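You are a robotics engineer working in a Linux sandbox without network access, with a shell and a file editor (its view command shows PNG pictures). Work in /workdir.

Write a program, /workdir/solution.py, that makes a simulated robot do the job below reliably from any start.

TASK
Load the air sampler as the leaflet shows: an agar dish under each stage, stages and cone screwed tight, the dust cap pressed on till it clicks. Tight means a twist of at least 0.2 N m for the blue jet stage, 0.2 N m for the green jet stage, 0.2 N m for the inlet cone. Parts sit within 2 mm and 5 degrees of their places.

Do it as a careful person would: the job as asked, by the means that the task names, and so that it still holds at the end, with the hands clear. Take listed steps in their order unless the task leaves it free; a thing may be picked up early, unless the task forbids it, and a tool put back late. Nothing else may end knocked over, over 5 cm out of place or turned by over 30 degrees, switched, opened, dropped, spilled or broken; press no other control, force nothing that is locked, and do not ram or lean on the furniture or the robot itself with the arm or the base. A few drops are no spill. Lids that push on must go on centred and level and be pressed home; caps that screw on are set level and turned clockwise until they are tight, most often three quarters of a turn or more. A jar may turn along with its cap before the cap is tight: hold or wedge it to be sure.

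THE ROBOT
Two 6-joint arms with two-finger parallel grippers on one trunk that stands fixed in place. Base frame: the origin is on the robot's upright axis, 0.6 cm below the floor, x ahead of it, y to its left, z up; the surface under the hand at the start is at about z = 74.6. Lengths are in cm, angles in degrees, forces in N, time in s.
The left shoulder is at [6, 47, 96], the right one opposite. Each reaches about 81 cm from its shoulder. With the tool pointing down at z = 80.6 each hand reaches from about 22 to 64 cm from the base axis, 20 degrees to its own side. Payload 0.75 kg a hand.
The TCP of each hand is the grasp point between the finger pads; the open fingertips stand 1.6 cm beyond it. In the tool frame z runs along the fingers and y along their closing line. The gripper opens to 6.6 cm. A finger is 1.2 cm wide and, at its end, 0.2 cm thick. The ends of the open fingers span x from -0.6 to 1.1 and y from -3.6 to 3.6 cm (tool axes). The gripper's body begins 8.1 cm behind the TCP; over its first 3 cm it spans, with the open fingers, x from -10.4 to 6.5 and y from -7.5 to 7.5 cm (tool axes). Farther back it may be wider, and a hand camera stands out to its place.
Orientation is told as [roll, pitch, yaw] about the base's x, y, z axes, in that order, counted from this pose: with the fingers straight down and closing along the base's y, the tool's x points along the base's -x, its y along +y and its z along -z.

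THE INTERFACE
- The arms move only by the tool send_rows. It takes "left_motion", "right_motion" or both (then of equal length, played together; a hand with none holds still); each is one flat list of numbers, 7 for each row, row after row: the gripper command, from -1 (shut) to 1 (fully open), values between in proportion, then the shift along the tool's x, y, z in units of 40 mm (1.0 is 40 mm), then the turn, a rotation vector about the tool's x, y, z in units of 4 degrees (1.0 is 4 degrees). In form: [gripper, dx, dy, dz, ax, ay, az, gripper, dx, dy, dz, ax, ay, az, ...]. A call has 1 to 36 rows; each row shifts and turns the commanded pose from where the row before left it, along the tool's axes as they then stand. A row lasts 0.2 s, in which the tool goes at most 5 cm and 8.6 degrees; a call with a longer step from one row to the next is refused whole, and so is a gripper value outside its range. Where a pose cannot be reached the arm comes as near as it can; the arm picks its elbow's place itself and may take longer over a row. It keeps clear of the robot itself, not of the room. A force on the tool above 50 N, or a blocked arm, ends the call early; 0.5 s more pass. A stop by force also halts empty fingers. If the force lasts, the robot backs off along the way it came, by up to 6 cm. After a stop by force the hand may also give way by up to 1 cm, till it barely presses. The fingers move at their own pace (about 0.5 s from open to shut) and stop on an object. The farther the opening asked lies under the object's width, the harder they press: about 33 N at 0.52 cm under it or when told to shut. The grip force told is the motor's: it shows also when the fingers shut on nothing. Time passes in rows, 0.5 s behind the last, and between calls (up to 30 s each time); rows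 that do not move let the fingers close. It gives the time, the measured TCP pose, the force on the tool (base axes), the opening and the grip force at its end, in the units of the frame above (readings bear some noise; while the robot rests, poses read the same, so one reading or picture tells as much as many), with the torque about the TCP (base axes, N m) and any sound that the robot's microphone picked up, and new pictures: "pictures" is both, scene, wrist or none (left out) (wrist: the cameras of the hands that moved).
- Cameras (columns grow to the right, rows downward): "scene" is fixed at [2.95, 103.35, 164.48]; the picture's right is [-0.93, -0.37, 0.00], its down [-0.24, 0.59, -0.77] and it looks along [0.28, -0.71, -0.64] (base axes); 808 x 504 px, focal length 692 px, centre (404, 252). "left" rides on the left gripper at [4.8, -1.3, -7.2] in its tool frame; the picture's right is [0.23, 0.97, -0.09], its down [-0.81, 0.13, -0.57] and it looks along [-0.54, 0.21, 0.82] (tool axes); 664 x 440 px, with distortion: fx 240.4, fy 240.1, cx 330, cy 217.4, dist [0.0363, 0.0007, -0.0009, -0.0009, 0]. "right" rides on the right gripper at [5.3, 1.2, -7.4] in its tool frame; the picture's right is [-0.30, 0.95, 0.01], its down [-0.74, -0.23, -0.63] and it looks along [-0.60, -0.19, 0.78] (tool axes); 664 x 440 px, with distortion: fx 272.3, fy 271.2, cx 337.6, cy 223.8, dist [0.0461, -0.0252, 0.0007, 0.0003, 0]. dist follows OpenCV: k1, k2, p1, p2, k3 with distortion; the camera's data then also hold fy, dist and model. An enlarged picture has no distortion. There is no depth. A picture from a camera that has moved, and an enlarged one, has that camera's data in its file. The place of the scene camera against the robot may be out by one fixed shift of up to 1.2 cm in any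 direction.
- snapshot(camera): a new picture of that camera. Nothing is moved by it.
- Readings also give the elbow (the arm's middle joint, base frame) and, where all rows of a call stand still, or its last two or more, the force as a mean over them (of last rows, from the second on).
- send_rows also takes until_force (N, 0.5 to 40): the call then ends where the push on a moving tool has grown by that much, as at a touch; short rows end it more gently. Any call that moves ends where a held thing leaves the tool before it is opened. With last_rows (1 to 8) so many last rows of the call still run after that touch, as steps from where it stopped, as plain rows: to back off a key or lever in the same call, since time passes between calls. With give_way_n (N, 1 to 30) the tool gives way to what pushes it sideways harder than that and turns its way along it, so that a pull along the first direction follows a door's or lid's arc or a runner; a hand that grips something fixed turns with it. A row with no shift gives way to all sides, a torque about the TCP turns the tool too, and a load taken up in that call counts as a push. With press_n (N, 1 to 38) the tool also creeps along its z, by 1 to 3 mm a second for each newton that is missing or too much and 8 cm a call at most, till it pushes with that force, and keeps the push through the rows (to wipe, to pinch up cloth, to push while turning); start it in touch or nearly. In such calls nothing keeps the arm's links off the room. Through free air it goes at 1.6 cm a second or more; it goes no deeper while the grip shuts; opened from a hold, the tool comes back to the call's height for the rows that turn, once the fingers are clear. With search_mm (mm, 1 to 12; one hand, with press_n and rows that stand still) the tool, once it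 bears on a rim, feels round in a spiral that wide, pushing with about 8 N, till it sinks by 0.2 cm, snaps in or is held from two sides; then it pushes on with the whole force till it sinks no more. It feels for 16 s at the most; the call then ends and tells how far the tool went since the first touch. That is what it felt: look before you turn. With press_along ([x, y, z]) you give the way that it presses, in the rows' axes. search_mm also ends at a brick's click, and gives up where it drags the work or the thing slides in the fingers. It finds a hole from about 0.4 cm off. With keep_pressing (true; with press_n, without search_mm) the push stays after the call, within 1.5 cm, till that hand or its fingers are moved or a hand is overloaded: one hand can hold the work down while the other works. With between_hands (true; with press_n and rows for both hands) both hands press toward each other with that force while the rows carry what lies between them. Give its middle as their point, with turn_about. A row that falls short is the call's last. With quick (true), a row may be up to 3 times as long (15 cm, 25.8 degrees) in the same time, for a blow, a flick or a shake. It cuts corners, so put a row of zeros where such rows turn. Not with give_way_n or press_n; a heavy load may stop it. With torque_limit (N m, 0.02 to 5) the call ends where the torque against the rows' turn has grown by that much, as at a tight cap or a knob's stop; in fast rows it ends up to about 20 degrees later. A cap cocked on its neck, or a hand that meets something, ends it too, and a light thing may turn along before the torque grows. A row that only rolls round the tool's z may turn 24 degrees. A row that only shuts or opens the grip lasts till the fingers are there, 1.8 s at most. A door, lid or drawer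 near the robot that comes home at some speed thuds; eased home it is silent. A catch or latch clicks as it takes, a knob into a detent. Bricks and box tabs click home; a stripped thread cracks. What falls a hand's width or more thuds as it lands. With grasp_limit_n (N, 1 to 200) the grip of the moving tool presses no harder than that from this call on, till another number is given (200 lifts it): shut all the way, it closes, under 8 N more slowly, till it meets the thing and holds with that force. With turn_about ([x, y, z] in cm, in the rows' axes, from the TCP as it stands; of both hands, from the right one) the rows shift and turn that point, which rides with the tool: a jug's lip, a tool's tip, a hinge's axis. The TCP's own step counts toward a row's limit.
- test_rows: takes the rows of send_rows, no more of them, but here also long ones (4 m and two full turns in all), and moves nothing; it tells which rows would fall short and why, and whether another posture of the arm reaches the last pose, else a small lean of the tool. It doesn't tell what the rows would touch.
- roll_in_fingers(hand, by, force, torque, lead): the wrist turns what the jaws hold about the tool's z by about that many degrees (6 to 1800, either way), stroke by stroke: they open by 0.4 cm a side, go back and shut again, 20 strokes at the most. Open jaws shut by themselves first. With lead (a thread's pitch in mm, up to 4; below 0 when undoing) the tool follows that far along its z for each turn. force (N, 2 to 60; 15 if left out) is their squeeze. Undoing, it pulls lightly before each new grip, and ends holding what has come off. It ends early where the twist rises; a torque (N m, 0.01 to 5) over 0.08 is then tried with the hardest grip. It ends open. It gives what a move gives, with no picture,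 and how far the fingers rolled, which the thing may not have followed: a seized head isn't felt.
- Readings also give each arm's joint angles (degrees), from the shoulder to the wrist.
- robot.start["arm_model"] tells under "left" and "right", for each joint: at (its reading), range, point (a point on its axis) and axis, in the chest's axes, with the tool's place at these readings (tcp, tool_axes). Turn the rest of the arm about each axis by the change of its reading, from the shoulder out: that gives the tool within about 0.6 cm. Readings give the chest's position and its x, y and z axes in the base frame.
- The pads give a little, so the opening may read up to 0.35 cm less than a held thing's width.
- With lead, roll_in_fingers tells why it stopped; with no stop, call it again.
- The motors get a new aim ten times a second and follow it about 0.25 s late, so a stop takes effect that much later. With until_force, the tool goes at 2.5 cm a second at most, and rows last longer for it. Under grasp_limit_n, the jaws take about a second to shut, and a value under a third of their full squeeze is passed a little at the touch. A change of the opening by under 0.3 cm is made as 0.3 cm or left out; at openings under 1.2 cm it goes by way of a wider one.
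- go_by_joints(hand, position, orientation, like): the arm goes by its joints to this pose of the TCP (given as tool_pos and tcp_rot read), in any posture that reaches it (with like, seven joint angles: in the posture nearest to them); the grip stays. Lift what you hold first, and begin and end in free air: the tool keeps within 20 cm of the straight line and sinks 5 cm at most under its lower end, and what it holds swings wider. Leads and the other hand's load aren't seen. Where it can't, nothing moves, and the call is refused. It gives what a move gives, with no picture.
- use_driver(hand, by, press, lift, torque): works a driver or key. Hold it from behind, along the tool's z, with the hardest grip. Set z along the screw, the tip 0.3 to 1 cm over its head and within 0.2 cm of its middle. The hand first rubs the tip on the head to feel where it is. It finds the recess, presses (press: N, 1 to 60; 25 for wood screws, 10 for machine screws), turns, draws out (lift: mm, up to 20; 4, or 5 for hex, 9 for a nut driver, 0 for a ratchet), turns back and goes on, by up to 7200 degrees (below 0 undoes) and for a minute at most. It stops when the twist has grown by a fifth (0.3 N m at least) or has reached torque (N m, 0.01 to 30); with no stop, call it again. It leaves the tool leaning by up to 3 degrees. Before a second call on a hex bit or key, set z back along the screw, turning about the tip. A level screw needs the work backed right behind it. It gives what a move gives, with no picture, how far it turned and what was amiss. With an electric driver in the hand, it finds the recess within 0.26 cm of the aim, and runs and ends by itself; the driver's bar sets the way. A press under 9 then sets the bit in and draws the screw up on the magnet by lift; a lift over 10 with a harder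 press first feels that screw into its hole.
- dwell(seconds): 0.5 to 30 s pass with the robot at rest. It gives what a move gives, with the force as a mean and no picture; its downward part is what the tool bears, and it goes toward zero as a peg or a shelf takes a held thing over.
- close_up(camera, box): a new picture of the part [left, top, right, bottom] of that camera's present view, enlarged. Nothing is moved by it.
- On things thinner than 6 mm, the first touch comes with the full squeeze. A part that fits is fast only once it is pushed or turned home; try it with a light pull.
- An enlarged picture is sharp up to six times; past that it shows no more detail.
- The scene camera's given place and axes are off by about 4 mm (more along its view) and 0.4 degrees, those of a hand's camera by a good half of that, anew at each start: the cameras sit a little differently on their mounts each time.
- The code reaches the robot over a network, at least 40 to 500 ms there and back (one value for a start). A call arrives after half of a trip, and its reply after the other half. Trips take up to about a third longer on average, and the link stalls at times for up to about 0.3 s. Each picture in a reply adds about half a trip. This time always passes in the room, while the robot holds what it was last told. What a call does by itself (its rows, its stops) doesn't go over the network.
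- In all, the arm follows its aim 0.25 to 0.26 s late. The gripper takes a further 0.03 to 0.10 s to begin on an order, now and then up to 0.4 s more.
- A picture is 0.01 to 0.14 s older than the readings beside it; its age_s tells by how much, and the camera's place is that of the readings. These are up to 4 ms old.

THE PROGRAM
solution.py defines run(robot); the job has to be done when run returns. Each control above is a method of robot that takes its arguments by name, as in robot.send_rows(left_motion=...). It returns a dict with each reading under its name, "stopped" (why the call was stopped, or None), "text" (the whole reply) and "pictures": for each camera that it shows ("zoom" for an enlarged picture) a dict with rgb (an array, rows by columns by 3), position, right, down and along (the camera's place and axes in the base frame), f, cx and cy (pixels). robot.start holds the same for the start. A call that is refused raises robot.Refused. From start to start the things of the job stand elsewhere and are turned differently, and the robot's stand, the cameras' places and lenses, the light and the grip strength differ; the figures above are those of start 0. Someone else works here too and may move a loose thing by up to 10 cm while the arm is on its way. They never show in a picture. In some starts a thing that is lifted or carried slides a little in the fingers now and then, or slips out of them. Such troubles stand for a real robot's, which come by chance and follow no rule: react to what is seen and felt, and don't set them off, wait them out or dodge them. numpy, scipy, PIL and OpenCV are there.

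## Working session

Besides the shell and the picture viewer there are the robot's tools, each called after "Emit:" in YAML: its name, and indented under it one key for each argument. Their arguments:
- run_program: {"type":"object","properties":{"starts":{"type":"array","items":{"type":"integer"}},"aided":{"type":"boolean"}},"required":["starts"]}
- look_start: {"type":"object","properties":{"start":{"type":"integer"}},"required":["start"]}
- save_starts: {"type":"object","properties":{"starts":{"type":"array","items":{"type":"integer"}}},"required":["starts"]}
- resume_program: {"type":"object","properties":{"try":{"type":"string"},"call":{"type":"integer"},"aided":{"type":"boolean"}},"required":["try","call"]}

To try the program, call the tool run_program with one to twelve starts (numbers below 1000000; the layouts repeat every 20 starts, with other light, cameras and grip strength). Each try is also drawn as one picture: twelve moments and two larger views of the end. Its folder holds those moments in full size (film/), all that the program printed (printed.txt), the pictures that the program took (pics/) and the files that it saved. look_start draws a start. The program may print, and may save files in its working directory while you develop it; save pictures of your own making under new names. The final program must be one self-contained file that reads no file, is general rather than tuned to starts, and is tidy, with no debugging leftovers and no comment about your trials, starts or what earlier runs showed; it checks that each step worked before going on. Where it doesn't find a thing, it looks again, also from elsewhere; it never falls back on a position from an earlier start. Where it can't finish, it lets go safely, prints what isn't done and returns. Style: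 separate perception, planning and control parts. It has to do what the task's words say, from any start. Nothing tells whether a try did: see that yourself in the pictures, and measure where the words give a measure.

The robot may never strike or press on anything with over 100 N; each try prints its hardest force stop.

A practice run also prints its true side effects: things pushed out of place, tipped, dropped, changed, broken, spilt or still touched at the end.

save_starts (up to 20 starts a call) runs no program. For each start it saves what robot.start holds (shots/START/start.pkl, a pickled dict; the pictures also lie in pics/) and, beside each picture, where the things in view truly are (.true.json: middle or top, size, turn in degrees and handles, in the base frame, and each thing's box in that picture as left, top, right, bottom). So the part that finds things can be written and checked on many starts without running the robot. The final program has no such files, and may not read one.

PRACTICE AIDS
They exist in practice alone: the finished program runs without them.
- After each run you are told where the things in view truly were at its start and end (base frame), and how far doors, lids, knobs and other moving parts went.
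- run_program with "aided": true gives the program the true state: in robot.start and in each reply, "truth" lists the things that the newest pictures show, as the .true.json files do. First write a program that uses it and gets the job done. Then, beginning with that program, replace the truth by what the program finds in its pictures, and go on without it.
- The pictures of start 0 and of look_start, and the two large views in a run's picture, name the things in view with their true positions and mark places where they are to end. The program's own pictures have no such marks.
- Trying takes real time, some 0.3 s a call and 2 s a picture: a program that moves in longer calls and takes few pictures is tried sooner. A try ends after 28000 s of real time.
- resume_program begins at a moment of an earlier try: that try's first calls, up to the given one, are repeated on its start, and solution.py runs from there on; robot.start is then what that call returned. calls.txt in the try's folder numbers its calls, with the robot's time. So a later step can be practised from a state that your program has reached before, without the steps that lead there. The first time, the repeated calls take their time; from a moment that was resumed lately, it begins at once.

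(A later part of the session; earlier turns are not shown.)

```bash
cd /workdir && cat src/d_plan.py
```

```text
# ======================================================================================
# Planning: what is known of the bench, and poses and paths that keep clear of it
# ======================================================================================

@dataclass(eq=False)
class Thing:
    """A loose round thing on the bench."""
    body: Body
    tint: complex
    fallen: bool = False    # it may lie anyhow, and some way off


class Bench:
    """What the cameras have shown so far."""

    def __init__(self, scene_camera):
        self.table, self.scale = 74.6, 1.0      # nominal until they are measured
        self.middle = scene_camera.on_level(scene_camera.centre, self.table)    # of the place of work
        self.heading = bearing(self.middle)     # from its front to its back
        self.things = []
        self.places = []                        # wherever a thing has been seen to stand
        self.stack = []                         # the socket and the parts that are home on it, from the bottom up
        self.newcomer = None                    # the part on top of them that is not yet known to be home
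        self.shaken = False                     # whether something may have fallen on the top of the stack
        self.sampler = self.leaflet = None

    def spot(self, ahead, left):
        """A point of the bench top, by its steps from the middle of the place of work."""
        return np.r_[self.middle[:2], self.table] + turn(self.heading * Z) @ [ahead, left, 0]

    @property
    def base(self):
        """The body that the next part goes onto."""
        return [body for body in self.stack if body.shape is not DISH][-1]

    @property
    def shortfall(self):
        """The step from the newcomer's seat to where it is."""
        return self.newcomer.foot - self.base.seat_for(self.newcomer.shape).foot

    @property
    def tower(self):
        """The upper part of the stack as one body."""
        return self.base.joined_with(self.stack[-4:])

    def accept_newcomer(self):
        self.stack, self.newcomer = [*self.stack, self.base.seat_for(self.newcomer.shape)], None
        self.shaken = False

    def doubt_top(self):
        self.stack, self.newcomer = self.stack[:-1], self.stack[-1]

    def enter(self, sightings):
        """Enters the things of one picture; of older entries, only the other parts are kept."""
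        seen = []
        for body, tint in sightings:
            same = [thing for thing in self.things
                    if thing.body.shape is body.shape and abs(thing.tint - tint) < 0.3 * abs(tint)]
            seen.append(Thing(body, max([tint, *(thing.tint for thing in same)], key=abs)))     # glare pales a colour
            self.things = [thing for thing in self.things
                           if thing not in same and flat_length(thing.body.foot - body.foot) > 4]
            self.places.append(body.foot)
        self.things += seen
        parts = self.named(list(PARTS)).values()
        self.things = [thing for thing in self.things if thing in seen or thing in parts]
        return seen

    def free_spots(self):
        """Spots with room for a part, amid the places where things have stood."""
        steps = (np.array([self.base.foot, *self.places]) - self.middle) @ turn(self.heading * Z)
        ranges = [np.arange(low, high + 1, 3) for low, high in zip(steps.min(0)[:2], steps.max(0)[:2])]
        spots = np.array([self.spot(*step) for step in grid(*ranges)])
        return spots[(self.distance(spots + Z) > 5.5) & (trunk_distance(spots) > 11)]

    def named(self, names):
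        found = assign(names, [(thing.body.shape, thing.tint) for thing in self.things])
        return {name: self.things[index] for name, index in found.items()}

    def without(self, thing):
        bench = copy.copy(self)
        bench.things = [other for other in self.things if other is not thing]
        return bench

    def when_due(self, name, names):
        """The bench as it will be when one part of this sequence is due, without that part."""
        bench = self
        for other, thing in self.named(names).items():
            bench = bench.without(thing)
            if other == name:
                break
            bench.stack = [*bench.stack, bench.base.seat_for(thing.body.shape)]
        return bench

    def on_stack(self, body):
        return flat_length(body.middle - self.base.foot) < self.base.radius + body.radius

    def could_be_loose(self, body):
        """Whether a body is a part that stands on the bench or on the housing."""
        return body.shape is not SOCKET and -3 < body.foot[2] - self.table < 9 and not self.on_stack(body)

    def distance(self, points):
        """How far each point is from everything but the bench top."""
        obstacles = [thing.body for thing in self.things] + self.stack + [self.newcomer, self.sampler, self.leaflet]
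        return np.min([trunk_distance(points)] + [o.distance(points) for o in obstacles if o], axis=0)


@dataclass(frozen=True)
class Grasp:
    """A hand's attitude to a part: as if that stood upright, and the rotation vector by which both lean."""
    arm: object
    heading: float
    tilt: float
    lean: tuple = (0, 0, 0)
    cost: float = 0.0

    @property
    def from_top(self):
        return abs(self.tilt) < 90

    def grip(self, body):
        return body.shape.top_grip if self.from_top else body.shape.foot_grip

    def opening_for(self, body):
        return min(self.grip(body).width * body.scale + 1.3, FULL_OPENING)

    def holds(self, body):
        width = self.grip(body).width * body.scale
        return max(width - 0.45, 0.05) < self.arm.opening < width + 0.45

    def at(self, point):
        return pinch_pose(point, self.heading, self.tilt).turned(turn(self.lean), point)

    def over(self, body, gap):
        """The pose with a gap between the fingertips and the end of the body that they take."""
        pose = self.at(body.top + gap * body.axis if self.from_top else body.foot - gap * body.axis)
        return pose.shifted(self.grip(body).offset * body.scale * pose.axes[:, 1])

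    def on(self, body):
        """The pose that grips a body. Steeply tilted fingertips go less far in from its end, and past its axis."""
        steepness = max(55 - abs(abs(self.tilt) - 90), 0)
        pose = self.over(body, steepness / 150 - self.grip(body).depth * body.scale)
        return pose.shifted(max(steepness - 15, 0) / 75 * pose.axes[:, 2])

    def carrying(self, place):
        """The pose, near to this grasp's, that holds the arm's load in a place."""
        pose, load = self.on(place), self.arm.load
        pose = pose.turned(turn_onto(load.in_world(pose).axis, place.axis), place.foot)
        return pose.shifted(place.foot - load.in_world(pose).foot)

    def for_setting_down(self):
        """The attitudes to which the hand can turn with its load, to bring that as near to upright as it can."""
        leans = (0,) if np.linalg.norm(self.lean) < 45 else (0, 15, 30) if self.from_top else (72, 80, 88)
        return [replace(self, heading=heading, lean=turn(heading * Z) @ Y * lean * np.sign(self.tilt))
                for heading in range(0, 360, 15) for lean in leans]


class CrossGrasp(Grasp):
    """A grasp by both ends, for a part that lies on its side; the tilt is a right angle."""

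    def grip(self, body):
        return Grip(body.shape.height, 1.2)

    def over(self, body, gap):
        pose = self.at(body.middle)
        return pose.turned(turn(90 * pose.axes[:, 2]), body.middle).shifted(-(body.radius + gap) * pose.axes[:, 2])

    def on(self, body):
        return self.over(body, -self.grip(body).depth)

    def for_setting_down(self):
        return [replace(self, lean=turn_vector(turn(swing * Z) @ turn(self.lean))) for swing in range(0, 360, 15)]


@functools.cache
def hand_hull(opening):
    """Points on the fingers and on the gripper's body, in the tool's frame."""
    f = Fingers
    fingers = [(x, side * (opening / 2 + out), PINCH[2] - rise)
               for rise in np.arange(0, 9.5, 1.0) for side in (1, -1)
               for x in (f.TIP_BACK + f.BACK_SLOPE * rise, f.TIP_FRONT + f.FRONT_SLOPE * rise)
               for out in (f.INNER_SLOPE * rise, f.TIP_THICKNESS + f.OUTER_SLOPE * rise)]
    rail = itertools.product((-4, 0, 4), np.linspace(-7.5, 7.5, 7), (-8.1, -11.1))
    camera = itertools.product((4, 6.5), (-3, 0, 3), (-7, -11.1))
    bracket = [(x, y, z) for x, z in ((-7, -8.1), (-10.4, -8.1), (-14, -11.1), (-14, -14)) for y in (-3.5, 0, 3.5)]
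    motor = itertools.product((-5, 0, 5), (-4, 0, 4), (-14, -17, -20))
    return np.array([*fingers, *rail, *camera, *bracket, *motor])


TILTS = (12, 18, 24, 28, 32, 36, 40, 44, 48)


def room_for(bench, linkage, pose, load=None, opening=FULL_OPENING):
    """The least gap between an arm with its load and the things on the bench, or its gripper's body and the top."""
    elbow, wrist, _ = linkage.chain(linkage.joints(pose))
    hull = hand_hull(opening)
    gaps = [bench.distance(pose.to_world(hull)), bench.distance(np.linspace(elbow, wrist, 8)) - 4,
            pose.to_world(hull[hull[:, 2] < -4])[:, 2] - bench.table]
    if load:
        load = load.in_world(pose)
        gaps.append(bench.distance(load.foot + disc(load.radius) @ frame(load.axis, X)[:2]))
    return np.concatenate(gaps).min()


def strain(linkage, pose):
    """How awkward a pose is for an arm; infinite if it is out of reach or near a singular posture."""
    q, spare = linkage.joints(pose), linkage.spare_reach(pose)
    leeway = min((q - linkage.limits[:, 0]).min(), (linkage.limits[:, 1] - q).min())
    if spare < 1.2 or leeway < 0.8 or q[4] < 14 or abs(q[3]) > 110:
        return np.inf
    return (3 / spare) ** 2 + (3 / leeway) ** 2 + (25 / q[4]) ** 2 + (q[3] / 70) ** 2 + (q[5] / 150) ** 2


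def overreach(linkage, pose):
    """By how much an arm's weight is farther out than its shoulder is sure to lift with a load."""
    elbow, wrist, _ = linkage.chain(linkage.joints(pose))
    return max(flat_length((elbow + wrist + pose.pos) / 3 - linkage.shoulder) - 49, 0)


def within_reach(linkage, pose):
    return pose.shifted(unit(linkage.to_wrist(pose)) * min(linkage.spare_reach(pose) - 1.1, 0))


def straight_path(linkage, start, goal, pace):
    turned = np.linalg.norm(turn_vector(goal.axes @ start.axes.T))
    count = 1 + int(max(np.linalg.norm(goal.pos - start.pos), turned / 3) / pace)
    return [linkage.joints(start.toward(goal, (k + 1) / count)) for k in range(count)]


def paced(path):
    """A path with more rows where the arm is stretched, and its shoulder has little strength to spare."""
    rows = [path[0]]
    for here, there in zip(path, path[1:]):
        most = np.interp(min(here[2], there[2]), [36, 58], [0.55, 3.5]) * np.array([1, 2])     # shoulder, elbow
        rows.extend(np.linspace(here, there, 2 + int((np.abs(there - here)[1:3] / most).max()))[1:])
    return np.array(rows)


def arc_path(linkage, start, centre, first, last):
    """Joint angles that carry a pose round an upright axis, from one clockwise angle to another."""
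    angles = np.linspace(first, last, 2 + int(abs(last - first) / 7))[1:]
    return [linkage.joints(start.turned(turn(-angle * Z), centre)) for angle in angles]


def drawn_in(bench, arm):
    """The pose, at the hand's level, to which an overreaching arm can draw its load."""
    linkage, start = arm.linkage, arm.pose
    nod = turn(start.axes[:, 1] * (linkage.joints(start)[4] < 30))      # keeps the wrist from coming straight
    options = [(overreach(linkage, start), start)]
    for swing in range(-60, 61, 15):
        inward = turn((arm.bearing_of(start.pos) + swing) * Z) @ -X
        pose, room = start, room_for(bench, linkage, start, arm.load, arm.opening)
        for length in range(1, 13):
            pose = pose.turned(nod, pose.to_world(PINCH)).shifted(inward)
            before, room = room, room_for(bench, linkage, pose, arm.load, arm.opening)
            if room < min(before, 1) or linkage.joints(pose)[4] < 12:
                break
            options.append((overreach(linkage, pose) + length / 8 + 0.3 / max(room, 0.3), pose))
    return min(options, key=lambda option: option[0])[1]


def route(bench, arm, goal):
    """Joint angles that lead up, over and down to a pose. A load is kept low, so that it can't fall far."""
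    def clear(pose):
        return room_for(bench, linkage, pose, arm.load) > 2

    def at_level(pose, level):
        return within_reach(linkage, pose.shifted((level - pose.pos[2]) * Z))

    linkage, start = arm.linkage, arm.pose
    lowest = max(min(start.pos[2], goal.pos[2]), bench.table + 3.5 + (arm.load.shape.height if arm.load else 2))
    levels = np.arange(lowest, max(lowest, bench.table + 34) + 1)
    for level in levels:
        first, last = (linkage.joints(at_level(pose, max(level, pose.pos[2]))) for pose in (start, goal))
        count = 2 + int((np.abs(last - first) / [3, 3, 5, 6, 6, 7]).max() * (2 if arm.load else 1))
        over = [linkage.pose(q) for q in np.linspace(first, last, count)]
        if all(clear(pose) and pose.pos[2] > lowest - 1 for pose in over):
            break
    if arm.load:
        needed = [next((z for z in levels if z >= pose.pos[2] or clear(at_level(pose, z))), level) for pose in over]
        over = [at_level(pose, max(needed[max(k - 1, 0):k + 2])) for k, pose in enumerate(over)]
    poses = [start, *over, goal]
    return [q for here, there in zip(poses, poses[1:]) for q in straight_path(linkage, here, there, 3)]


def park_pose(arm):
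    heading = 20 * np.sign(arm.linkage.shoulder[1])
    return pinch_pose(arm.linkage.shoulder + turn(heading * Z) @ [29, 0, 6], heading, 0)


def vantage(bench, arm, point, distance, swing=0):
    """A pose in which the camera sees a point from as steeply above as it can, clear of the fingers."""
    sight = arm.mounted_camera.eye + distance * turn(-15 * Y) @ Z
    for rise, tilt in itertools.product((0, 5, 10), range(0, 50, 5)):
        axes = pinch_pose(point, arm.bearing_of(point) + swing, tilt).axes
        pose = Pose(point - axes @ sight + rise * Z, axes)
        if strain(arm.linkage, pose) < 3 and room_for(bench, arm.linkage, pose) > 3:
            return pose
    return None


def side_views(bench, arm, body):
    """Up to four poses that give the camera a free sight of a body from different sides, aslant on one of its ends."""
    options, chosen = [], []
    for heading, swing in itertools.product(range(0, 360, 45), (0, 50, -50)):
        pose = vantage(bench, arm, body.middle + turn(heading * Z) @ [9, 0, 0], 24, swing)
        if pose:
            camera = arm.mounted_camera.in_world(pose)
            sight = np.linspace(camera.eye, body.middle, 60)
            hidden = Fingers(pose, FULL_OPENING).contains(sight, 1.3) | bench.sampler.contains(sight)
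            if camera.shows(body.middle, 55) and not hidden.any():
                options.append((unit(camera.eye - body.middle), pose))
    for side, pose in sorted(options, key=lambda option: abs(abs(option[0] @ body.axis) - 0.85)):
        if all(angle_between(side, other) > 18 for other, _ in chosen):
            chosen.append((side, pose))
    return [pose for _, pose in chosen[:4]]


def reading_pose(arm, leaflet):
    """A pose in which the camera sees the leaflet between the fingers."""
    eye = leaflet.foot + turn(leaflet.heading * Z) @ [-46, 0, 35]
    squint = bearing(arm.mounted_camera.in_world(pinch_pose(eye, 0, 12)).axes[2])
    axes = pinch_pose(eye, leaflet.heading - squint, 12).axes
    return Pose(eye - axes @ arm.mounted_camera.eye, axes)


def viewing_pose(bench, grasp, body, gap):
    """A hand over a body, drawn back until its camera sees the body's side, and raised until it has room."""
    arm, over = grasp.arm, grasp.over(body, gap)
    away = frame(body.axis, over.to_world(arm.mounted_camera.eye * [1, 0, 1]) - body.middle)[0]
    for back in np.arange(0, 9, 0.5):
        poses = [over.shifted(back * away + rise * Z) for rise in range(8)]
        pose = next((pose for pose in poses if room_for(bench, arm.linkage, pose) > 1.7), poses[-1])
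        camera = arm.mounted_camera.in_world(pose)
        if camera.shows(body.middle, 60) and 33 < angle_between(camera.eye - body.middle, body.axis) < 147:
            break
    return pose


def pressing_pose(grasp, point):
    """The pose that has the lower edge of the fingertips at a point."""
    pose = grasp.at(point)
    return pose.shifted((PINCH[0] - Fingers.TIP_FRONT) * pose.axes[:, 0])


def flanks(arm, pose, point):
    """The poses to which the waist alone takes a hand, a hand's width to either side of a point."""
    swing = np.degrees(10 / flat_length(point - arm.linkage.shoulder))
    return [pose.turned(turn(side * swing * Z), arm.linkage.shoulder) for side in (1, -1)]


def cheapest(options):
    return min((option for option in options if option and option.cost < np.inf), key=lambda o: o.cost, default=None)


def rated(bench, grasp, body, least_room=0.6):
    """A grasp with the cost of using it on a body, or None if it can't be used."""
    linkage, pose = grasp.arm.linkage, grasp.on(body)
    if abs(pose.axes[2, 1]) > 0.2 or pose.axes[2, 2] > -0.3:
        return None
    cost = max(strain(linkage, pose), strain(linkage, pose.shifted(5 * Z)), strain(linkage, grasp.over(body, 2)))
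    room = room_for(bench, linkage, pose, opening=grasp.opening_for(body)) if cost < np.inf else -1
    cost += ((angle_between(pose.axes[:, 2], -Z) - 24) / 12) ** 2 + 25 * np.exp(-1.8 * room)
    return replace(grasp, cost=cost) if room > least_room else None


def grasp_at_tilt(bench, arm, body, tilt, least_room=0.6):
    """The best heading for a hand that takes a body with this tilt against its axis."""
    manner, lean = CrossGrasp if abs(tilt) == 90 else Grasp, turn_vector(turn_onto(Z, body.axis))
    return cheapest(rated(bench, manner(arm, arm.bearing_of(body.foot) + swing, tilt, lean), body, least_room)
                    for swing in range(-180, 180, 10))


def mounting_cost(bench, arm, shape, tilt):
    seat = bench.base.seat_for(shape)
    grasp = Grasp(arm, arm.bearing_of(seat.foot), tilt)
    return strain(arm.linkage, grasp.on(seat).shifted(turn(grasp.heading * Z) @ [1, 0, 4]))


def mounting_grasp(bench, arms, body):
    """The best grasp by which one arm can both take a body and put it on the stack."""
    if body.lean > 1 or bench.on_stack(body):
        return None
    options = []
    for arm, tilt in itertools.product(arms, TILTS):
        extra = mounting_cost(bench, arm, body.shape, tilt)
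        grasp = grasp_at_tilt(bench, arm, body, tilt) if extra < np.inf and tilt <= 40 else None
        options.append(grasp and replace(grasp, cost=grasp.cost + extra))
    return cheapest(options)


@dataclass(frozen=True)
class Relay:
    """A way to set a body down where it can be taken for mounting, or at least nearer to upright."""
    take: Grasp
    put: Grasp
    place: Body
    cost: float


def relay_to(bench, take, body, spot):
    """The best relay that takes a body by this grasp and sets it on a spot."""
    def option(put):
        place = body.pointed(turn(put.lean) @ Z).resting_on(spot)
        put = rated(bench, put, place)
        averted = max(place.axis[:2] @ unit(spot[:2]), 0)       # a top that faces away is hard to take next
        return put and Relay(take, put, place, take.cost + put.cost + place.lean / 3 + 10 * averted)

    return cheapest(map(option, take.for_setting_down()))


def plan_set_down(bench, grasp):
    """The way to be rid of a load, on a free spot nearby."""
    load, spots = grasp.arm.load.in_world(grasp.arm.pose), bench.free_spots()
    drawback = flat_length(spots - load.foot) / 6 - np.minimum(bench.distance(spots + Z), 9)
    return cheapest(relay_to(bench, grasp, load, spot) for spot in spots[np.argsort(drawback)][:15])


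def plan_relay(bench, later, arms, body):
    """Plans a relay on the bench as it is now, for mounting on the bench as it will be later."""
    tilts = np.arange(0, 79 if body.shape is CONE else 61, 6)
    if body.lean > 1:
        tilts = np.r_[tilts, 180 - tilts, [] if body.shape is CONE else [90]]
        tilts = np.r_[tilts, -tilts]
    takes = [grasp_at_tilt(bench, arm, body, tilt, -0.6) for arm, tilt in itertools.product(arms, tilts)]
    takes, spots, options = list(filter(None, takes)), bench.free_spots(), []
    drawback = flat_length(spots - body.foot) / 40 + flat_length(spots) / 6 - np.minimum(bench.distance(spots + Z), 9)
    for spot in spots[np.argsort(drawback)][:40]:
        onward = mounting_grasp(later, arms, Body(body.shape, spot, Z, body.scale))
        relay = onward and cheapest(relay_to(bench, take, body, spot) for take in takes)
        if relay:
            options.append(replace(relay, cost=relay.cost + onward.cost))
        if len(options) == 6:
            break
    return cheapest(options)


@dataclass(frozen=True)
class Stroke:
    """A grasp on a part of the stack, and how far the hand can turn clockwise from it."""
    grasp: Grasp
    sweep: float
    cost: float


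def plan_stroke(bench, arms):
    """The way to turn the newcomer with the most upright hand and the fewest new grips."""
    body, bench, options = bench.newcomer, copy.copy(bench), []
    bench.newcomer, bench.stack = None, []
    for arm, tilt, sweep in itertools.product(arms, (0, 6, *TILTS), (60, 90, 120, 150, 200)):
        headings = arm.bearing_of(body.foot) + np.linspace(0.5, -0.5, 7) * sweep
        poses = [Grasp(arm, heading, tilt).on(body).shifted(rise * Z) for heading in headings for rise in (0, 2)]
        cost = max(strain(arm.linkage, pose) for pose in poses) + tilt / 6 + 300 / sweep
        if cost < np.inf and min(room_for(bench, arm.linkage, pose) for pose in poses) > 1:
            options.append(Stroke(Grasp(arm, headings[0], tilt), sweep, cost))
    return cheapest(options)
```

```bash
cd /workdir && sed -n 1,420p src/f_job.py
```

```text
# ======================================================================================
# The job
# ======================================================================================

class Stuck(Exception):
    """The job can't be finished."""


def look(arm, guess, doubt, blockers=(), least=0.57):
    """Where the arm's camera sees a body that should be near a guess, or None."""
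    box = arm.camera.box_round(guess.middle, guess.radius + doubt.across + 0.8)
    if box is None:
        return None
    match = fit_body(arm.view(box), guess, doubt, (arm.fingers, *blockers))
    surprise = min(angle_between(match.body.axis, guess.axis) / 40, 0.15)
    return match.body if match.quality > least + surprise else None


def take_bearings(arm, landmark, doubt):
    """Sets an arm's pose right by a look at a part of the stack; returns that part as it was seen, or None."""
    seen = look(arm, landmark, doubt)
    if seen:
        arm.correct(step=landmark.top - arm.level_by(seen).top)
    return seen


class Crew:
    """The two arms at the bench; one works while the other is parked."""

    def __init__(self, robot):
        self.link = Link(robot)
        self.arms = [Arm(self.link, "left"), Arm(self.link, "right")]
        self.bench = Bench(Camera.of(robot.start["pictures"]["scene"]))
        self.parked = set()

    def park(self, arm):
        if arm not in self.parked:
            arm.follow(route(self.bench, arm, park_pose(arm)))
            self.parked.add(arm)

    def travel(self, arm, goal, opening=FULL_OPENING):
        self.park(self.arms[arm is self.arms[0]])
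        self.parked.discard(arm)
        if not arm.load:
            arm.renew_aim()
            arm.asked_opening = opening
        arm.follow(route(self.bench, arm, within_reach(arm.linkage, goal)))

    def nearest_arm(self, point):
        return min(self.arms, key=lambda arm: flat_length(point[:2] - arm.linkage.shoulder[:2]))

    def come_over(self, grasp, landmark, height):
        """Brings an empty hand over a part of the stack, and sets its pose right until a look confirms it."""
        arm, landmark = grasp.arm, replace(landmark, axis=Z)
        for rise, swing in ((0, 0), (-1, 0), (2, 0), (0, 20), (-1, 20), (0, -20), (-1, -20)):
            turned = replace(grasp, heading=grasp.heading + swing)
            self.travel(arm, viewing_pose(self.bench, turned, landmark, height + rise))
            seen = take_bearings(arm, landmark, Doubt(3.2, 2.5, 5))
            if seen and seen.lean < 1.5:
                return
            if swing and not seen:
                arm.linkage = arm.motors
        raise Mishap("the sampler is not in sight")


class Surveyor:
    """Finds the sampler, the leaflet and the parts with the hands' cameras."""
    STEPS = ((-6, 14), (8, 26), (10, 4), (-20, 8), (-8, 42), (20, 30), (-22, 30))   # ahead, and to either side
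    SWINGS = (0, 35, -35)       # turns of the hand that bring into sight what the fingers hide

    def __init__(self, crew):
        self.crew, self.bench = crew, crew.bench

    @property
    def spots(self):
        return [self.bench.spot(ahead, side * aside) for ahead, aside in self.STEPS for side in (1, -1)]

    def look_down(self, arm, spot, swing):
        """Takes a camera over a spot of the bench; tells whether the hand can get there."""
        pose = vantage(self.bench, arm, np.r_[spot[:2], self.bench.table], 36, swing)
        if pose:
            self.crew.travel(arm, pose)
        return pose is not None

    def sightings(self, arm, wide, spot, reach):
        """Takes a closer look at each circle near a spot; yields the bodies with their tints."""
        bench = self.bench
        blockers, known = [b for b in (arm.fingers, bench.sampler) if b], list(bench.stack)
        for middle in Overhead(wide, np.r_[spot[:2], bench.table], reach).circles():
            box = arm.camera.box_round(middle, 6.5)
            if box and not self.is_hidden(arm, middle, known):
                found = identify(arm.view(box), middle, bench.scale, blockers, bench_grey(wide))
                if found:
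                    known.append(found[0])
                    yield found

    def is_hidden(self, arm, point, bodies):
        sight, leaflet = np.linspace(point, arm.camera.eye, 80), self.bench.leaflet
        return any(body.distance(sight).min() < 0 for body in bodies) or leaflet and leaflet.hides(point, sight[-1])

    def measure(self, arm, socket):
        """The socket at its true size and place, from a look from either side."""
        pose, looks = require(vantage(self.bench, arm, socket.top, 22), "the sampler is out of reach"), []
        for flank in flanks(arm, pose, socket.foot):
            self.crew.travel(arm, flank)
            seen = require(look(arm, socket, Doubt(3, 2.5, 4), least=0.5), "the sampler is not in sight")
            socket = arm.level_by(seen)
            looks.append((arm.joints, socket.in_tool(arm.pose)))
        socket = arm.triangulate(looks)
        require(abs(socket.scale - 1) < 0.15, "the two looks at the sampler disagree")
        return socket

    def find_sampler(self):
        """Finds the sampler; its socket tells the size of the parts and the height of the bench."""
        bench = self.bench
        for swing, spot in itertools.product(self.SWINGS, self.spots):
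            arm = self.crew.nearest_arm(spot)
            if not self.look_down(arm, spot, swing):
                continue
            wide = arm.view()
            socket = next((body for body, _ in self.sightings(arm, wide, spot, 20) if body.shape is SOCKET), None)
            if socket:
                heading = fit_housing(wide, socket).heading
                socket = self.measure(arm, arm.level_by(socket))
                bench.sampler, bench.stack = Sampler(socket, heading), [socket]
                bench.scale, bench.table = socket.scale, socket.at(-Sampler.HEIGHT)[2]
                bench.middle, bench.heading = socket.foot, heading
                return
        raise Stuck("the sampler was not found")

    def read_order(self):
        """The names of the parts in the order that the leaflet shows."""
        bench = self.bench
        for left, swing in ((0, 0), (9, 0), (-9, 0), (18, 0), (-18, 0), (12, 30), (-12, -30)):
            leaflet = Leaflet(bench.spot(22, left), bench.heading + swing, 1.0)
            for _ in range(2):
                arm = self.crew.nearest_arm(leaflet.foot)
                self.crew.travel(arm, reading_pose(arm, leaflet))
                view = arm.view(arm.camera.box_round(leaflet.at(np.array([0, Leaflet.HEIGHT / 2])), 22))
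                leaflet, quality = find_leaflet(view, leaflet)
                if quality < 0.5:
                    break
                order = read_leaflet(view, leaflet)
                if order:
                    bench.leaflet, bench.heading = leaflet, leaflet.heading
                    return order
        raise Stuck("the leaflet could not be read")

    def near_stack(self, spot):
        return flat_length(spot - self.bench.base.foot) < 20

    def scan(self, spot, reach, swing):
        """Enters what stands near a spot in the bench's list; returns those things."""
        arm, bench = self.crew.nearest_arm(spot), self.bench
        if not self.look_down(arm, spot, swing):
            return []
        levelled = self.near_stack(spot) and take_bearings(arm, bench.tower, Doubt(4, 3, 5))
        seen = list(self.sightings(arm, arm.view(), spot, reach))
        bodies = [body for body, _ in seen]
        if bodies and not levelled:
            bodies = arm.correct(bodies, turn_onto(np.median([body.axis for body in bodies], axis=0), Z))
        return bench.enter([(replace(body, axis=Z), tint) for body, (_, tint) in zip(bodies, seen)
                            if bench.could_be_loose(body)])

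    def search(self, names, first_spots=()):
        """Looks from one place after another until all these parts are known."""
        for swing, spot in itertools.product(self.SWINGS, (*first_spots, *self.spots)):
            if len(self.bench.named(names)) == len(names):
                return
            self.scan(spot, 24, swing)
        raise Stuck(f"not found: {', '.join(name for name in names if name not in self.bench.named(names))}")

    def make_out(self, arm, kind, point, grey):
        """A part near a point, however it lies, or None."""
        bench, box = self.bench, arm.camera.box_round(point, 6.5)
        guess = Body(kind.shape, point - kind.shape.height / 2 * Z, Z, bench.scale)
        return box and identify_fallen(arm.view(box), guess, kind, [arm.fingers, bench.sampler, *bench.stack], grey)

    def glimpse(self, arm, kind, spot, wide):
        """Looks for a fallen part on the stack and in each lump near a spot; returns its body or None."""
        bench, grey = self.bench, bench_grey(wide)
        known = [thing.body for thing in bench.things if not thing.fallen]
        points = [bench.stack[-1].top + kind.shape.height / 3 * Z] * int(self.near_stack(spot))
        for middle in Overhead(wide, np.r_[spot[:2], bench.table + 1], 24).lumps(kind, grey):
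            sight = np.linspace(arm.camera.eye, middle, 80)
            if not self.is_hidden(arm, middle, known) and not arm.fingers.contains(sight).any():
                gaps = np.minimum(bench.sampler.distance(sight), bench.stack[-1].distance(sight))
                points.append(next(iter(sight[gaps < 1]), middle))
        return next(filter(None, (self.make_out(arm, kind, point, grey) for point in points[:6])), None)

    def confirm(self, arm, kind, body, grey):
        """Looks at a body from one side after another; returns it once two looks agree on how it lies."""
        looks = [body]
        for pose in side_views(self.bench, arm, body):
            self.crew.travel(arm, pose)
            seen = self.make_out(arm, kind, body.middle, grey)
            note('HUNT', body.middle, round(body.lean), seen and seen.middle, seen and seen.axis)  #D
            if seen and any(angle_between(seen.axis, other.axis) < 8 for other in looks if other):
                return seen
            looks.append(seen)
        return None

    def hunt(self, thing, kind):
        """Finds a fallen part anew: first where it fell, then all over the bench."""
        nearby = itertools.product(self.SWINGS[:2], [thing.body.middle])
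        for swing, spot in itertools.chain(nearby, itertools.product(self.SWINGS, self.spots)):
            arm = self.crew.nearest_arm(spot)
            wide = self.look_down(arm, spot, swing) and arm.view()
            body = wide and self.glimpse(arm, kind, spot, wide)
            if body:
                thing.body = body
                body = self.confirm(arm, kind, body, bench_grey(wide))
            if body:
                thing.fallen = body.lean > 9 or self.bench.on_stack(body)
                thing.body = body if thing.fallen else body.pointed(Z)
                return thing
        raise Stuck("a fallen part was not found again")

    def locate(self, name, names):
        """Looks afresh at one of these parts and at what stands round it."""
        spots = []
        for swing in 2 * self.SWINGS:
            self.search(names, spots)
            stale = self.bench.named(names)[name]
            if stale.fallen:
                return self.hunt(stale, PARTS[name])
            spots = [stale.body.foot]
            seen = self.scan(spots[0], 15, swing)
            self.bench.things = self.bench.without(stale).things
            thing = self.bench.named(names).get(name)
            if thing in seen:
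                return thing
        raise Mishap("it is not where it was seen")


class Carrier:
    """Takes single parts and puts them on the stack or on the bench."""

    def __init__(self, crew):
        self.crew, self.bench = crew, crew.bench
        self.kind = self.grasp = None       # of the part in hand
        self.station = None                 # a grasp at the stack, and its arm's linkage as set right there

    def close_on(self, grasp, body, force):
        """Brings the open fingers from just beyond a body's end round it and shuts them; returns the body."""
        arm = grasp.arm
        arm.settle(grasp.over(body, 0.8), 0.3, 0.3)
        body = require(look(arm, body, Doubt(0.9, 0.8, 3), [self.bench.sampler]), "the part is not under the hand")
        arm.settle(grasp.over(body, 0.4), 0.08, 0.2)
        arm.glide(grasp.on(body), 0.3, nudge=True)
        arm.settle(grasp.on(body), 0.12, 0.1, tries=4)
        require(np.linalg.norm(arm.pose.pos - grasp.on(body).pos) < 0.45, "the fingers do not get round the part")
        arm.shut(force)
        require(grasp.holds(body), "the fingers missed the part")
        return body

    def check_load(self):
        """Sees how the load lies in the fingers; returns it as it stands in the room."""
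        arm = self.grasp.arm
        guess = arm.load.in_world(arm.pose)
        seen = look(arm, guess, Doubt(0.8, 0.8, 8)) or look(arm, guess, Doubt(1.5, 1.5, 25), least=0.5)
        arm.load = require(self.grasp.holds(guess) and seen, "the part is not in the fingers").in_tool(arm.pose)
        return seen

    def lift(self, grasp, body, thing=None):
        """Grips and lifts a loose thing or the newcomer."""
        arm, self.grasp = grasp.arm, grasp
        arm.load = self.close_on(grasp, body, self.kind.grip_force).in_tool(arm.pose)
        self.crew.link.snaps = 0
        self.bench.things, self.bench.newcomer = self.bench.without(thing).things, None
        raised = arm.pose.shifted(2.5 * Z)
        arm.glide(raised, 0.6, free=False)
        if arm.pose.pos[2] < raised.pos[2] - 1.2:
            print('DRAW IN')  #D
            arm.glide(drawn_in(self.bench, arm).shifted(1.2 * Z), 0.5, free=False)
        self.check_load()

    def take(self, grasp, thing):
        arm, body, bench = grasp.arm, thing.body, self.bench
        self.crew.travel(arm, viewing_pose(bench, grasp, body, 4.5), grasp.opening_for(body))
        seen = require(look(arm, body, Doubt(3, 2, 10 if thing.fallen else 5), [bench.sampler]), "the part has moved")
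        thing.body = seen if thing.fallen else arm.level_by(seen)
        grasp = replace(grasp, lean=turn_vector(turn_onto(body.axis, thing.body.axis) @ turn(grasp.lean)))
        goal = grasp.over(thing.body, 0.8)
        arm.glide(goal.shifted(max((arm.pose.pos - goal.pos)[2] - 1, 0) * Z))
        self.lift(grasp, thing.body, thing)

    def leave_at(self, body, fallen):
        """Enters the part that was in hand where it should now be looked for."""
        self.bench.things.append(Thing(body, self.kind.tint, fallen))
        self.bench.shaken |= fallen

    def set_down(self, relay, doubtful):
        """Lowers the load until it is borne, and lets go of it; a doubtful one then counts as fallen."""
        grasp, place, arm = relay.put, relay.place, relay.put.arm
        self.crew.travel(arm, grasp.carrying(place.shifted(2.5 * Z)))
        with contextlib.suppress(Mishap):
            self.check_load()
        for height in np.arange(1.2, -2.5, -0.4):
            arm.glide(grasp.carrying(place.shifted(height * Z)), 0.3, free=height > 1, nudge=True)
            st(arm, 'down', place.foot + height * Z)  #D
            if arm.load.in_world(arm.pose).foot[2] > place.foot[2] + height + 0.45:
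                break
        self.leave_at(place, fallen=doubtful)
        arm.let_go(grasp.opening_for(place), grasp.over(place, 2).pos - grasp.on(place).pos + 0.4 * Z)

    def at_stack(self, grasp):
        return replace(grasp, heading=grasp.arm.bearing_of(self.bench.base.foot))

    def holding_at(self, foot):
        """The pose at the stack that holds the load upright with its foot at a point."""
        return self.at_stack(self.grasp).carrying(replace(self.grasp.arm.load, foot=foot, axis=Z))

    def bring(self, grasp, thing):
        """Takes a part and holds it over the stack, where the empty hand has taken its bearings before."""
        arm, bench = grasp.arm, self.bench
        self.crew.come_over(self.at_stack(grasp), bench.tower, 3.5)
        self.station = self.at_stack(grasp), arm.linkage
        self.take(grasp, thing)
        self.grasp, arm.linkage = self.station
        self.crew.travel(arm, self.holding_at(bench.stack[-1].top + 2.3 * Z))

    def line_up(self, offset):
        """Brings the load from over the stack to just over the rim that it goes onto."""
        arm, bench, rim = self.grasp.arm, self.bench, self.bench.base.top
        seen = look(arm, bench.tower, Doubt(0.7, 0.5, 1), [self.check_load()], 0.5)
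        if seen:
            arm.correct(step=rim - seen.top)
        note('direct', seen and seen.top - rim)  #D
        if bench.stack[-1].shape is DISH:
            arm.settle(self.holding_at(bench.stack[-1].top + 0.4 * Z), 0.12, 0.25)
        arm.settle(self.holding_at(rim + offset + 0.28 * Z), 0.04, 0.14, tries=12)
        st(arm, 'above', rim)  #D

    def lower(self):
        """Lowers the load straight down to its seat; tells whether it got there without catching on the rim."""
        arm = self.grasp.arm
        start, foot, sink = arm.pose, arm.load.in_world(arm.pose).foot, arm.load.shape.sink
        for depth in np.linspace(0, sink, 2 + int(sink)) + 0.1:
            level = self.bench.base.top[2] - depth
            arm.glide(start.shifted((level - foot[2]) * Z), 0.2, free=False, nudge=True)
            load = self.check_load()
            st(arm, 'lower', self.bench.base.top)  #D
            if load.foot[2] > level + 0.68 or load.lean > 3:
                return False
        return True

    def put_on_stack(self):
        """Puts the load from over the stack onto its seat. Where it catches, its drift and lean tell the miss."""
        arm, bench, offset = self.grasp.arm, self.bench, np.zeros(3)
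        for _ in range(6):
            self.line_up(offset)
            if self.lower():
                bench.newcomer = bench.base.seat_for(arm.load.shape)
                arm.let_go(self.grasp.opening_for(arm.load))
                return
            print('CAUGHT')  #D
            load = arm.load.in_world(arm.pose)
            miss = (0.5 * (load.foot - bench.base.top - offset) + 4 * load.axis / max(load.lean, 4)) * [1, 1, 0]
            offset = offset - miss / max(flat_length(miss) / 0.15, 1)
            arm.glide(arm.pose.shifted(1.5 * Z), 0.4, free=False)
            arm.glide(self.holding_at(bench.stack[-1].top + 2.3 * Z), 0.6)
        raise Mishap("it does not go on")

    def sits_true(self):
        """Looks at the newcomer; tells whether it is level, centred and down on its seat or thread."""
        (grasp, linkage), bench = self.station, self.bench
        grasp.arm.linkage, seat = linkage, bench.base.seat_for(bench.newcomer.shape)
        for height, doubt in ((2.2, Doubt(0.6, 0.8, 5)), (4, Doubt(2.4, 1.5, 15))):
            self.crew.travel(grasp.arm, viewing_pose(bench, grasp, seat, height + 2.5 * bench.shaken))
            body = look(grasp.arm, seat, doubt)
            if body and body.foot[2] > seat.foot[2] - 1.2 and body.lean < 9:
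                bench.newcomer = body
                note('inspect', bench.shortfall, np.degrees(body.axis[:2])); truth(grasp.arm)  #D
                return np.linalg.norm(bench.shortfall) < 0.6 and body.lean < 2.2
        bench.newcomer = None
        self.leave_at(seat.shifted(2.5 * Z), fallen=True)
        raise Mishap("it is not on its seat")

    def reseat(self):
        self.lift(self.station[0], self.bench.newcomer)
        self.put_on_stack()

    def free_hands(self):
        """Puts down what is still held, notes where a lost part may be, and lifts the open hands."""
        bench = self.bench
        for arm in set(self.crew.arms) - self.crew.parked:
            load = arm.load and arm.load.in_world(arm.pose)
            if load and self.grasp.holds(load):
                arm.glide(drawn_in(bench, arm), 0.5, free=False)
                relay = require(plan_set_down(bench, self.grasp), "there is no room to put it down")
                self.set_down(relay, doubtful=True)
                continue
            if load and self.station and flat_length(load.foot - bench.base.foot) < 1.5:
                bench.newcomer, bench.shaken = load, True
            elif load:
                self.leave_at(load, fallen=True)
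            arm.let_go(arm.opening + 1.3)


class Fastener:
    """Screws the newcomer tight or presses it home."""
    TIGHT = 0.26        # N m: what is asked, and a margin for the wrist's own friction
    AMPLE = 0.48        # N m
    LEAD = 0.2          # cm for each turn of a thread
    NEAR = 0.14         # cm: a part that is seen less far above its seat may be home
    GIVE = 0.18         # cm: fingers that close by more than this in a stroke are sliding off
    PUSH = 36           # N

    def __init__(self, crew, carrier):
        self.crew, self.bench, self.carrier = crew, crew.bench, carrier

    def turn_on(self, stroke):
        """Turns the gripped newcomer, near its seat in short steps; returns the hand's turn and the greatest twist."""
        arm, bench = stroke.grasp.arm, self.bench
        start, opening, twists = arm.pose.shifted(-0.1 * Z), arm.opening, []
        slack = 360 * (bench.shortfall[2] - self.NEAR) / self.LEAD
        angles = [angle for angle in range(0, stroke.sweep, 5) if angle > slack or angle % 50 == 0] + [stroke.sweep]
        with contextlib.suppress(Slip):
            for first, last in zip(angles, angles[1:]):
```

```bash
cd /workdir && sed -n 420,600p src/f_job.py
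```

```text
            for first, last in zip(angles, angles[1:]):
                arm.follow(arc_path(arm.linkage, start, bench.newcomer.foot, first, last), free=False)
                twists.append(arm.twist)
                if arm.twist > self.AMPLE or arm.opening < opening - self.GIVE:
                    break
        print('#   twists', (100 * np.array(twists)).round().astype(int), 'dz %.2f' % (arm.pose.pos - start.pos)[2], arm.opening, arm.reading('grasp_force'))  #D
        return angles[len(twists)], max(twists, default=0)

    def swing_back(self, stroke, angle):
        """Lets go of the newcomer after a turn by this angle, and goes back over it."""
        arm, body = stroke.grasp.arm, self.bench.newcomer
        above = stroke.grasp.over(body, 0.8)
        arm.set_fingers(FULL_OPENING)
        arm.follow([*straight_path(arm.linkage, arm.pose, above.turned(turn(-angle * Z), body.foot), 0.5),
                    *arc_path(arm.linkage, above, body.foot, angle, 0)])

    def screw_tight(self, force):
        """Turns stroke by stroke, until a new grip meets ample twist at once or only slides round the tight part."""
        bench = self.bench
        stroke = require(plan_stroke(bench, self.crew.arms), "no hand can turn it")
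        note('stroke', stroke.grasp.arm.side, stroke.grasp.tilt, stroke.sweep)  #D
        self.crew.come_over(stroke.grasp, bench.newcomer, 3.2)
        level, slid, most = np.inf, 0, 0        # where it has last sunk to; the turn and the greatest twist since then
        for _ in range(4 + 1000 // stroke.sweep):
            grip = force if bench.shortfall[2] > self.NEAR and most < self.TIGHT else FULL_GRIP
            bench.newcomer = self.carrier.close_on(stroke.grasp, bench.newcomer, grip)
            note('turned', bench.shortfall); truth(stroke.grasp.arm)  #D
            if bench.shortfall[2] < level - self.LEAD / 4:
                level, slid, most = bench.shortfall[2], 0, 0
            angle, twist = self.turn_on(stroke)
            self.swing_back(stroke, angle)
            firm = twist > self.AMPLE and angle <= (45 if most > self.AMPLE else 20)
            if firm and bench.shortfall[2] < self.NEAR or slid >= 240 and most > self.TIGHT:
                truth(stroke.grasp.arm)  #D
                return
            slid, most = slid + angle, max(most, twist)
        raise Mishap("it does not get tight")

    def press_home(self):
        """Pushes the newcomer down with the fingertips, ever harder, until it has clicked."""
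        bench, link = self.bench, self.crew.link
        grasp = self.carrier.at_stack(require(plan_stroke(bench, self.crew.arms), "no hand can press it").grasp)
        arm, touch = grasp.arm, pressing_pose(grasp, bench.newcomer.top)
        note('press', arm.side, grasp.tilt, bench.shortfall)  #D
        self.crew.come_over(grasp, bench.newcomer, 3.2)
        arm.set_fingers(1.3, rows=5)
        arm.settle(touch.shifted(0.4 * Z), 0.1, 0.2)
        arm.glide(touch.shifted(-0.1 * Z), 0.2, free=False, nudge=True)
        joints, snaps = arm.joints, link.snaps
        for force in range(6, self.PUSH + 15, 3):
            arm.send([arm.resting_aim(joints, -force * Z)] * 3)
            note('  depth', force, arm.pose.to_world(PINCH) - touch.to_world(PINCH), arm.reading("wrist_force").round())  #D
            if link.snaps > snaps or arm.reading("wrist_force")[2] > self.PUSH:
                break
        arm.glide(touch.shifted(1.5 * Z), 0.6, free=False)
        arm.set_fingers(FULL_OPENING)
        require(self.carrier.sits_true(), "it does not sit true")
        require(link.snaps, "it has not clicked")


class Job:
    ATTEMPTS = 8        # at one step
    STEPS = 40          # at the most; a part takes two if all goes well

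    def __init__(self, robot):
        self.crew = Crew(robot)
        self.bench, self.arms = self.crew.bench, self.crew.arms
        self.surveyor, self.carrier = Surveyor(self.crew), Carrier(self.crew)
        self.fastener = Fastener(self.crew, self.carrier)
        self.order = list(PARTS)

    @property
    def to_do(self):
        return self.order[len(self.bench.stack[1:]):]

    def do(self):
        for arm in self.arms:
            calibrated = arm.calibrate_camera()
            self.crew.park(arm)
            if not calibrated:
                note('calib failed', arm.side)  #D
                arm.calibrate_camera()
        self.persist("sampler", self.surveyor.find_sampler)
        note('gauge', self.bench.scale * 100, self.bench.table)  #D
        self.order = self.persist("leaflet", self.surveyor.read_order)
        self.persist("parts", self.surveyor.search, self.order)
        report(self)  #D
        for name in self.order:
            self.persist(name, self.make_ready, name)
        for _ in range(self.STEPS):
            if self.to_do:
                self.persist(self.to_do[0], self.advance, self.to_do[0])

    def persist(self, subject, step, *details):
        """Tries a step until it works, with free hands for each new attempt."""
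        for attempt in range(self.ATTEMPTS):
            try:
                if attempt:
                    self.carrier.free_hands()
                return step(*details)
            except Mishap as mishap:
                print(f"{subject}: {mishap}")
        raise Stuck(f"trouble with the {subject}")

    def make_ready(self, name):
        """Moves a part aside if no hand could take it beside the stack as that will be when the part is due."""
        thing = self.bench.named(self.to_do).get(name)
        if thing and (thing.fallen or not mounting_grasp(self.bench.when_due(name, self.to_do), self.arms, thing.body)):
            self.carrier.kind = PARTS[name]
            self.relay(name, self.surveyor.locate(name, self.to_do))

    def relay(self, name, thing):
        """Moves a part to where a hand can take it for mounting."""
        relay = plan_relay(self.bench.without(thing), self.bench.when_due(name, self.to_do), self.arms, thing.body)
        require(relay, "there is no room to take it")
        note('RELAY', name, relay.take.arm.side, relay.take.tilt, relay.take.heading, relay.place.foot, relay.place.lean, relay.cost)  #D
        self.carrier.take(relay.take, thing)
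        self.carrier.set_down(relay, doubtful=thing.body.lean > 45)

    def advance(self, name):
        """Takes the part that is due a step farther."""
        self.carrier.kind = PARTS[name]
        NAME[0] = name  #D
        if self.bench.newcomer:
            self.fasten(PARTS[name])
        else:
            self.fetch(name)

    def fetch(self, name):
        bench, thing = self.bench, self.surveyor.locate(name, self.to_do)
        grasp = mounting_grasp(bench.without(thing), self.arms, thing.body)
        if not grasp:
            self.relay(name, thing)
        elif bench.shaken and bench.stack[-1].shape is DISH:
            bench.doubt_top()
        else:
            note('MOUNT', name, grasp.arm.side, grasp.tilt, grasp.heading, grasp.cost)  #D
            self.carrier.bring(grasp, thing)
            self.carrier.put_on_stack()

    def fasten(self, kind):
        if not self.carrier.sits_true():
            print('RESEAT')  #D
            self.carrier.reseat()
            require(self.carrier.sits_true(), "it does not sit true")
        if kind.shape is CAP:
            self.fastener.press_home()
        elif kind.shape is not DISH:
            self.fastener.screw_tight(kind.grip_force)
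        self.bench.accept_newcomer()

    def clear_hands(self):
        self.carrier.free_hands()
        for arm in self.arms:
            self.crew.park(arm)


def run(robot):
    job = Job(robot)
    try:
        job.do()
    except (Stuck, Mishap) as trouble:
        print(f"Stopped: {trouble}.")
    try:
        job.persist("hands", job.clear_hands)
    except Stuck:
        print("The hands could not be cleared.")
    print(f"Not done: {', '.join(job.to_do)}." if job.to_do else "The sampler is loaded.")
```

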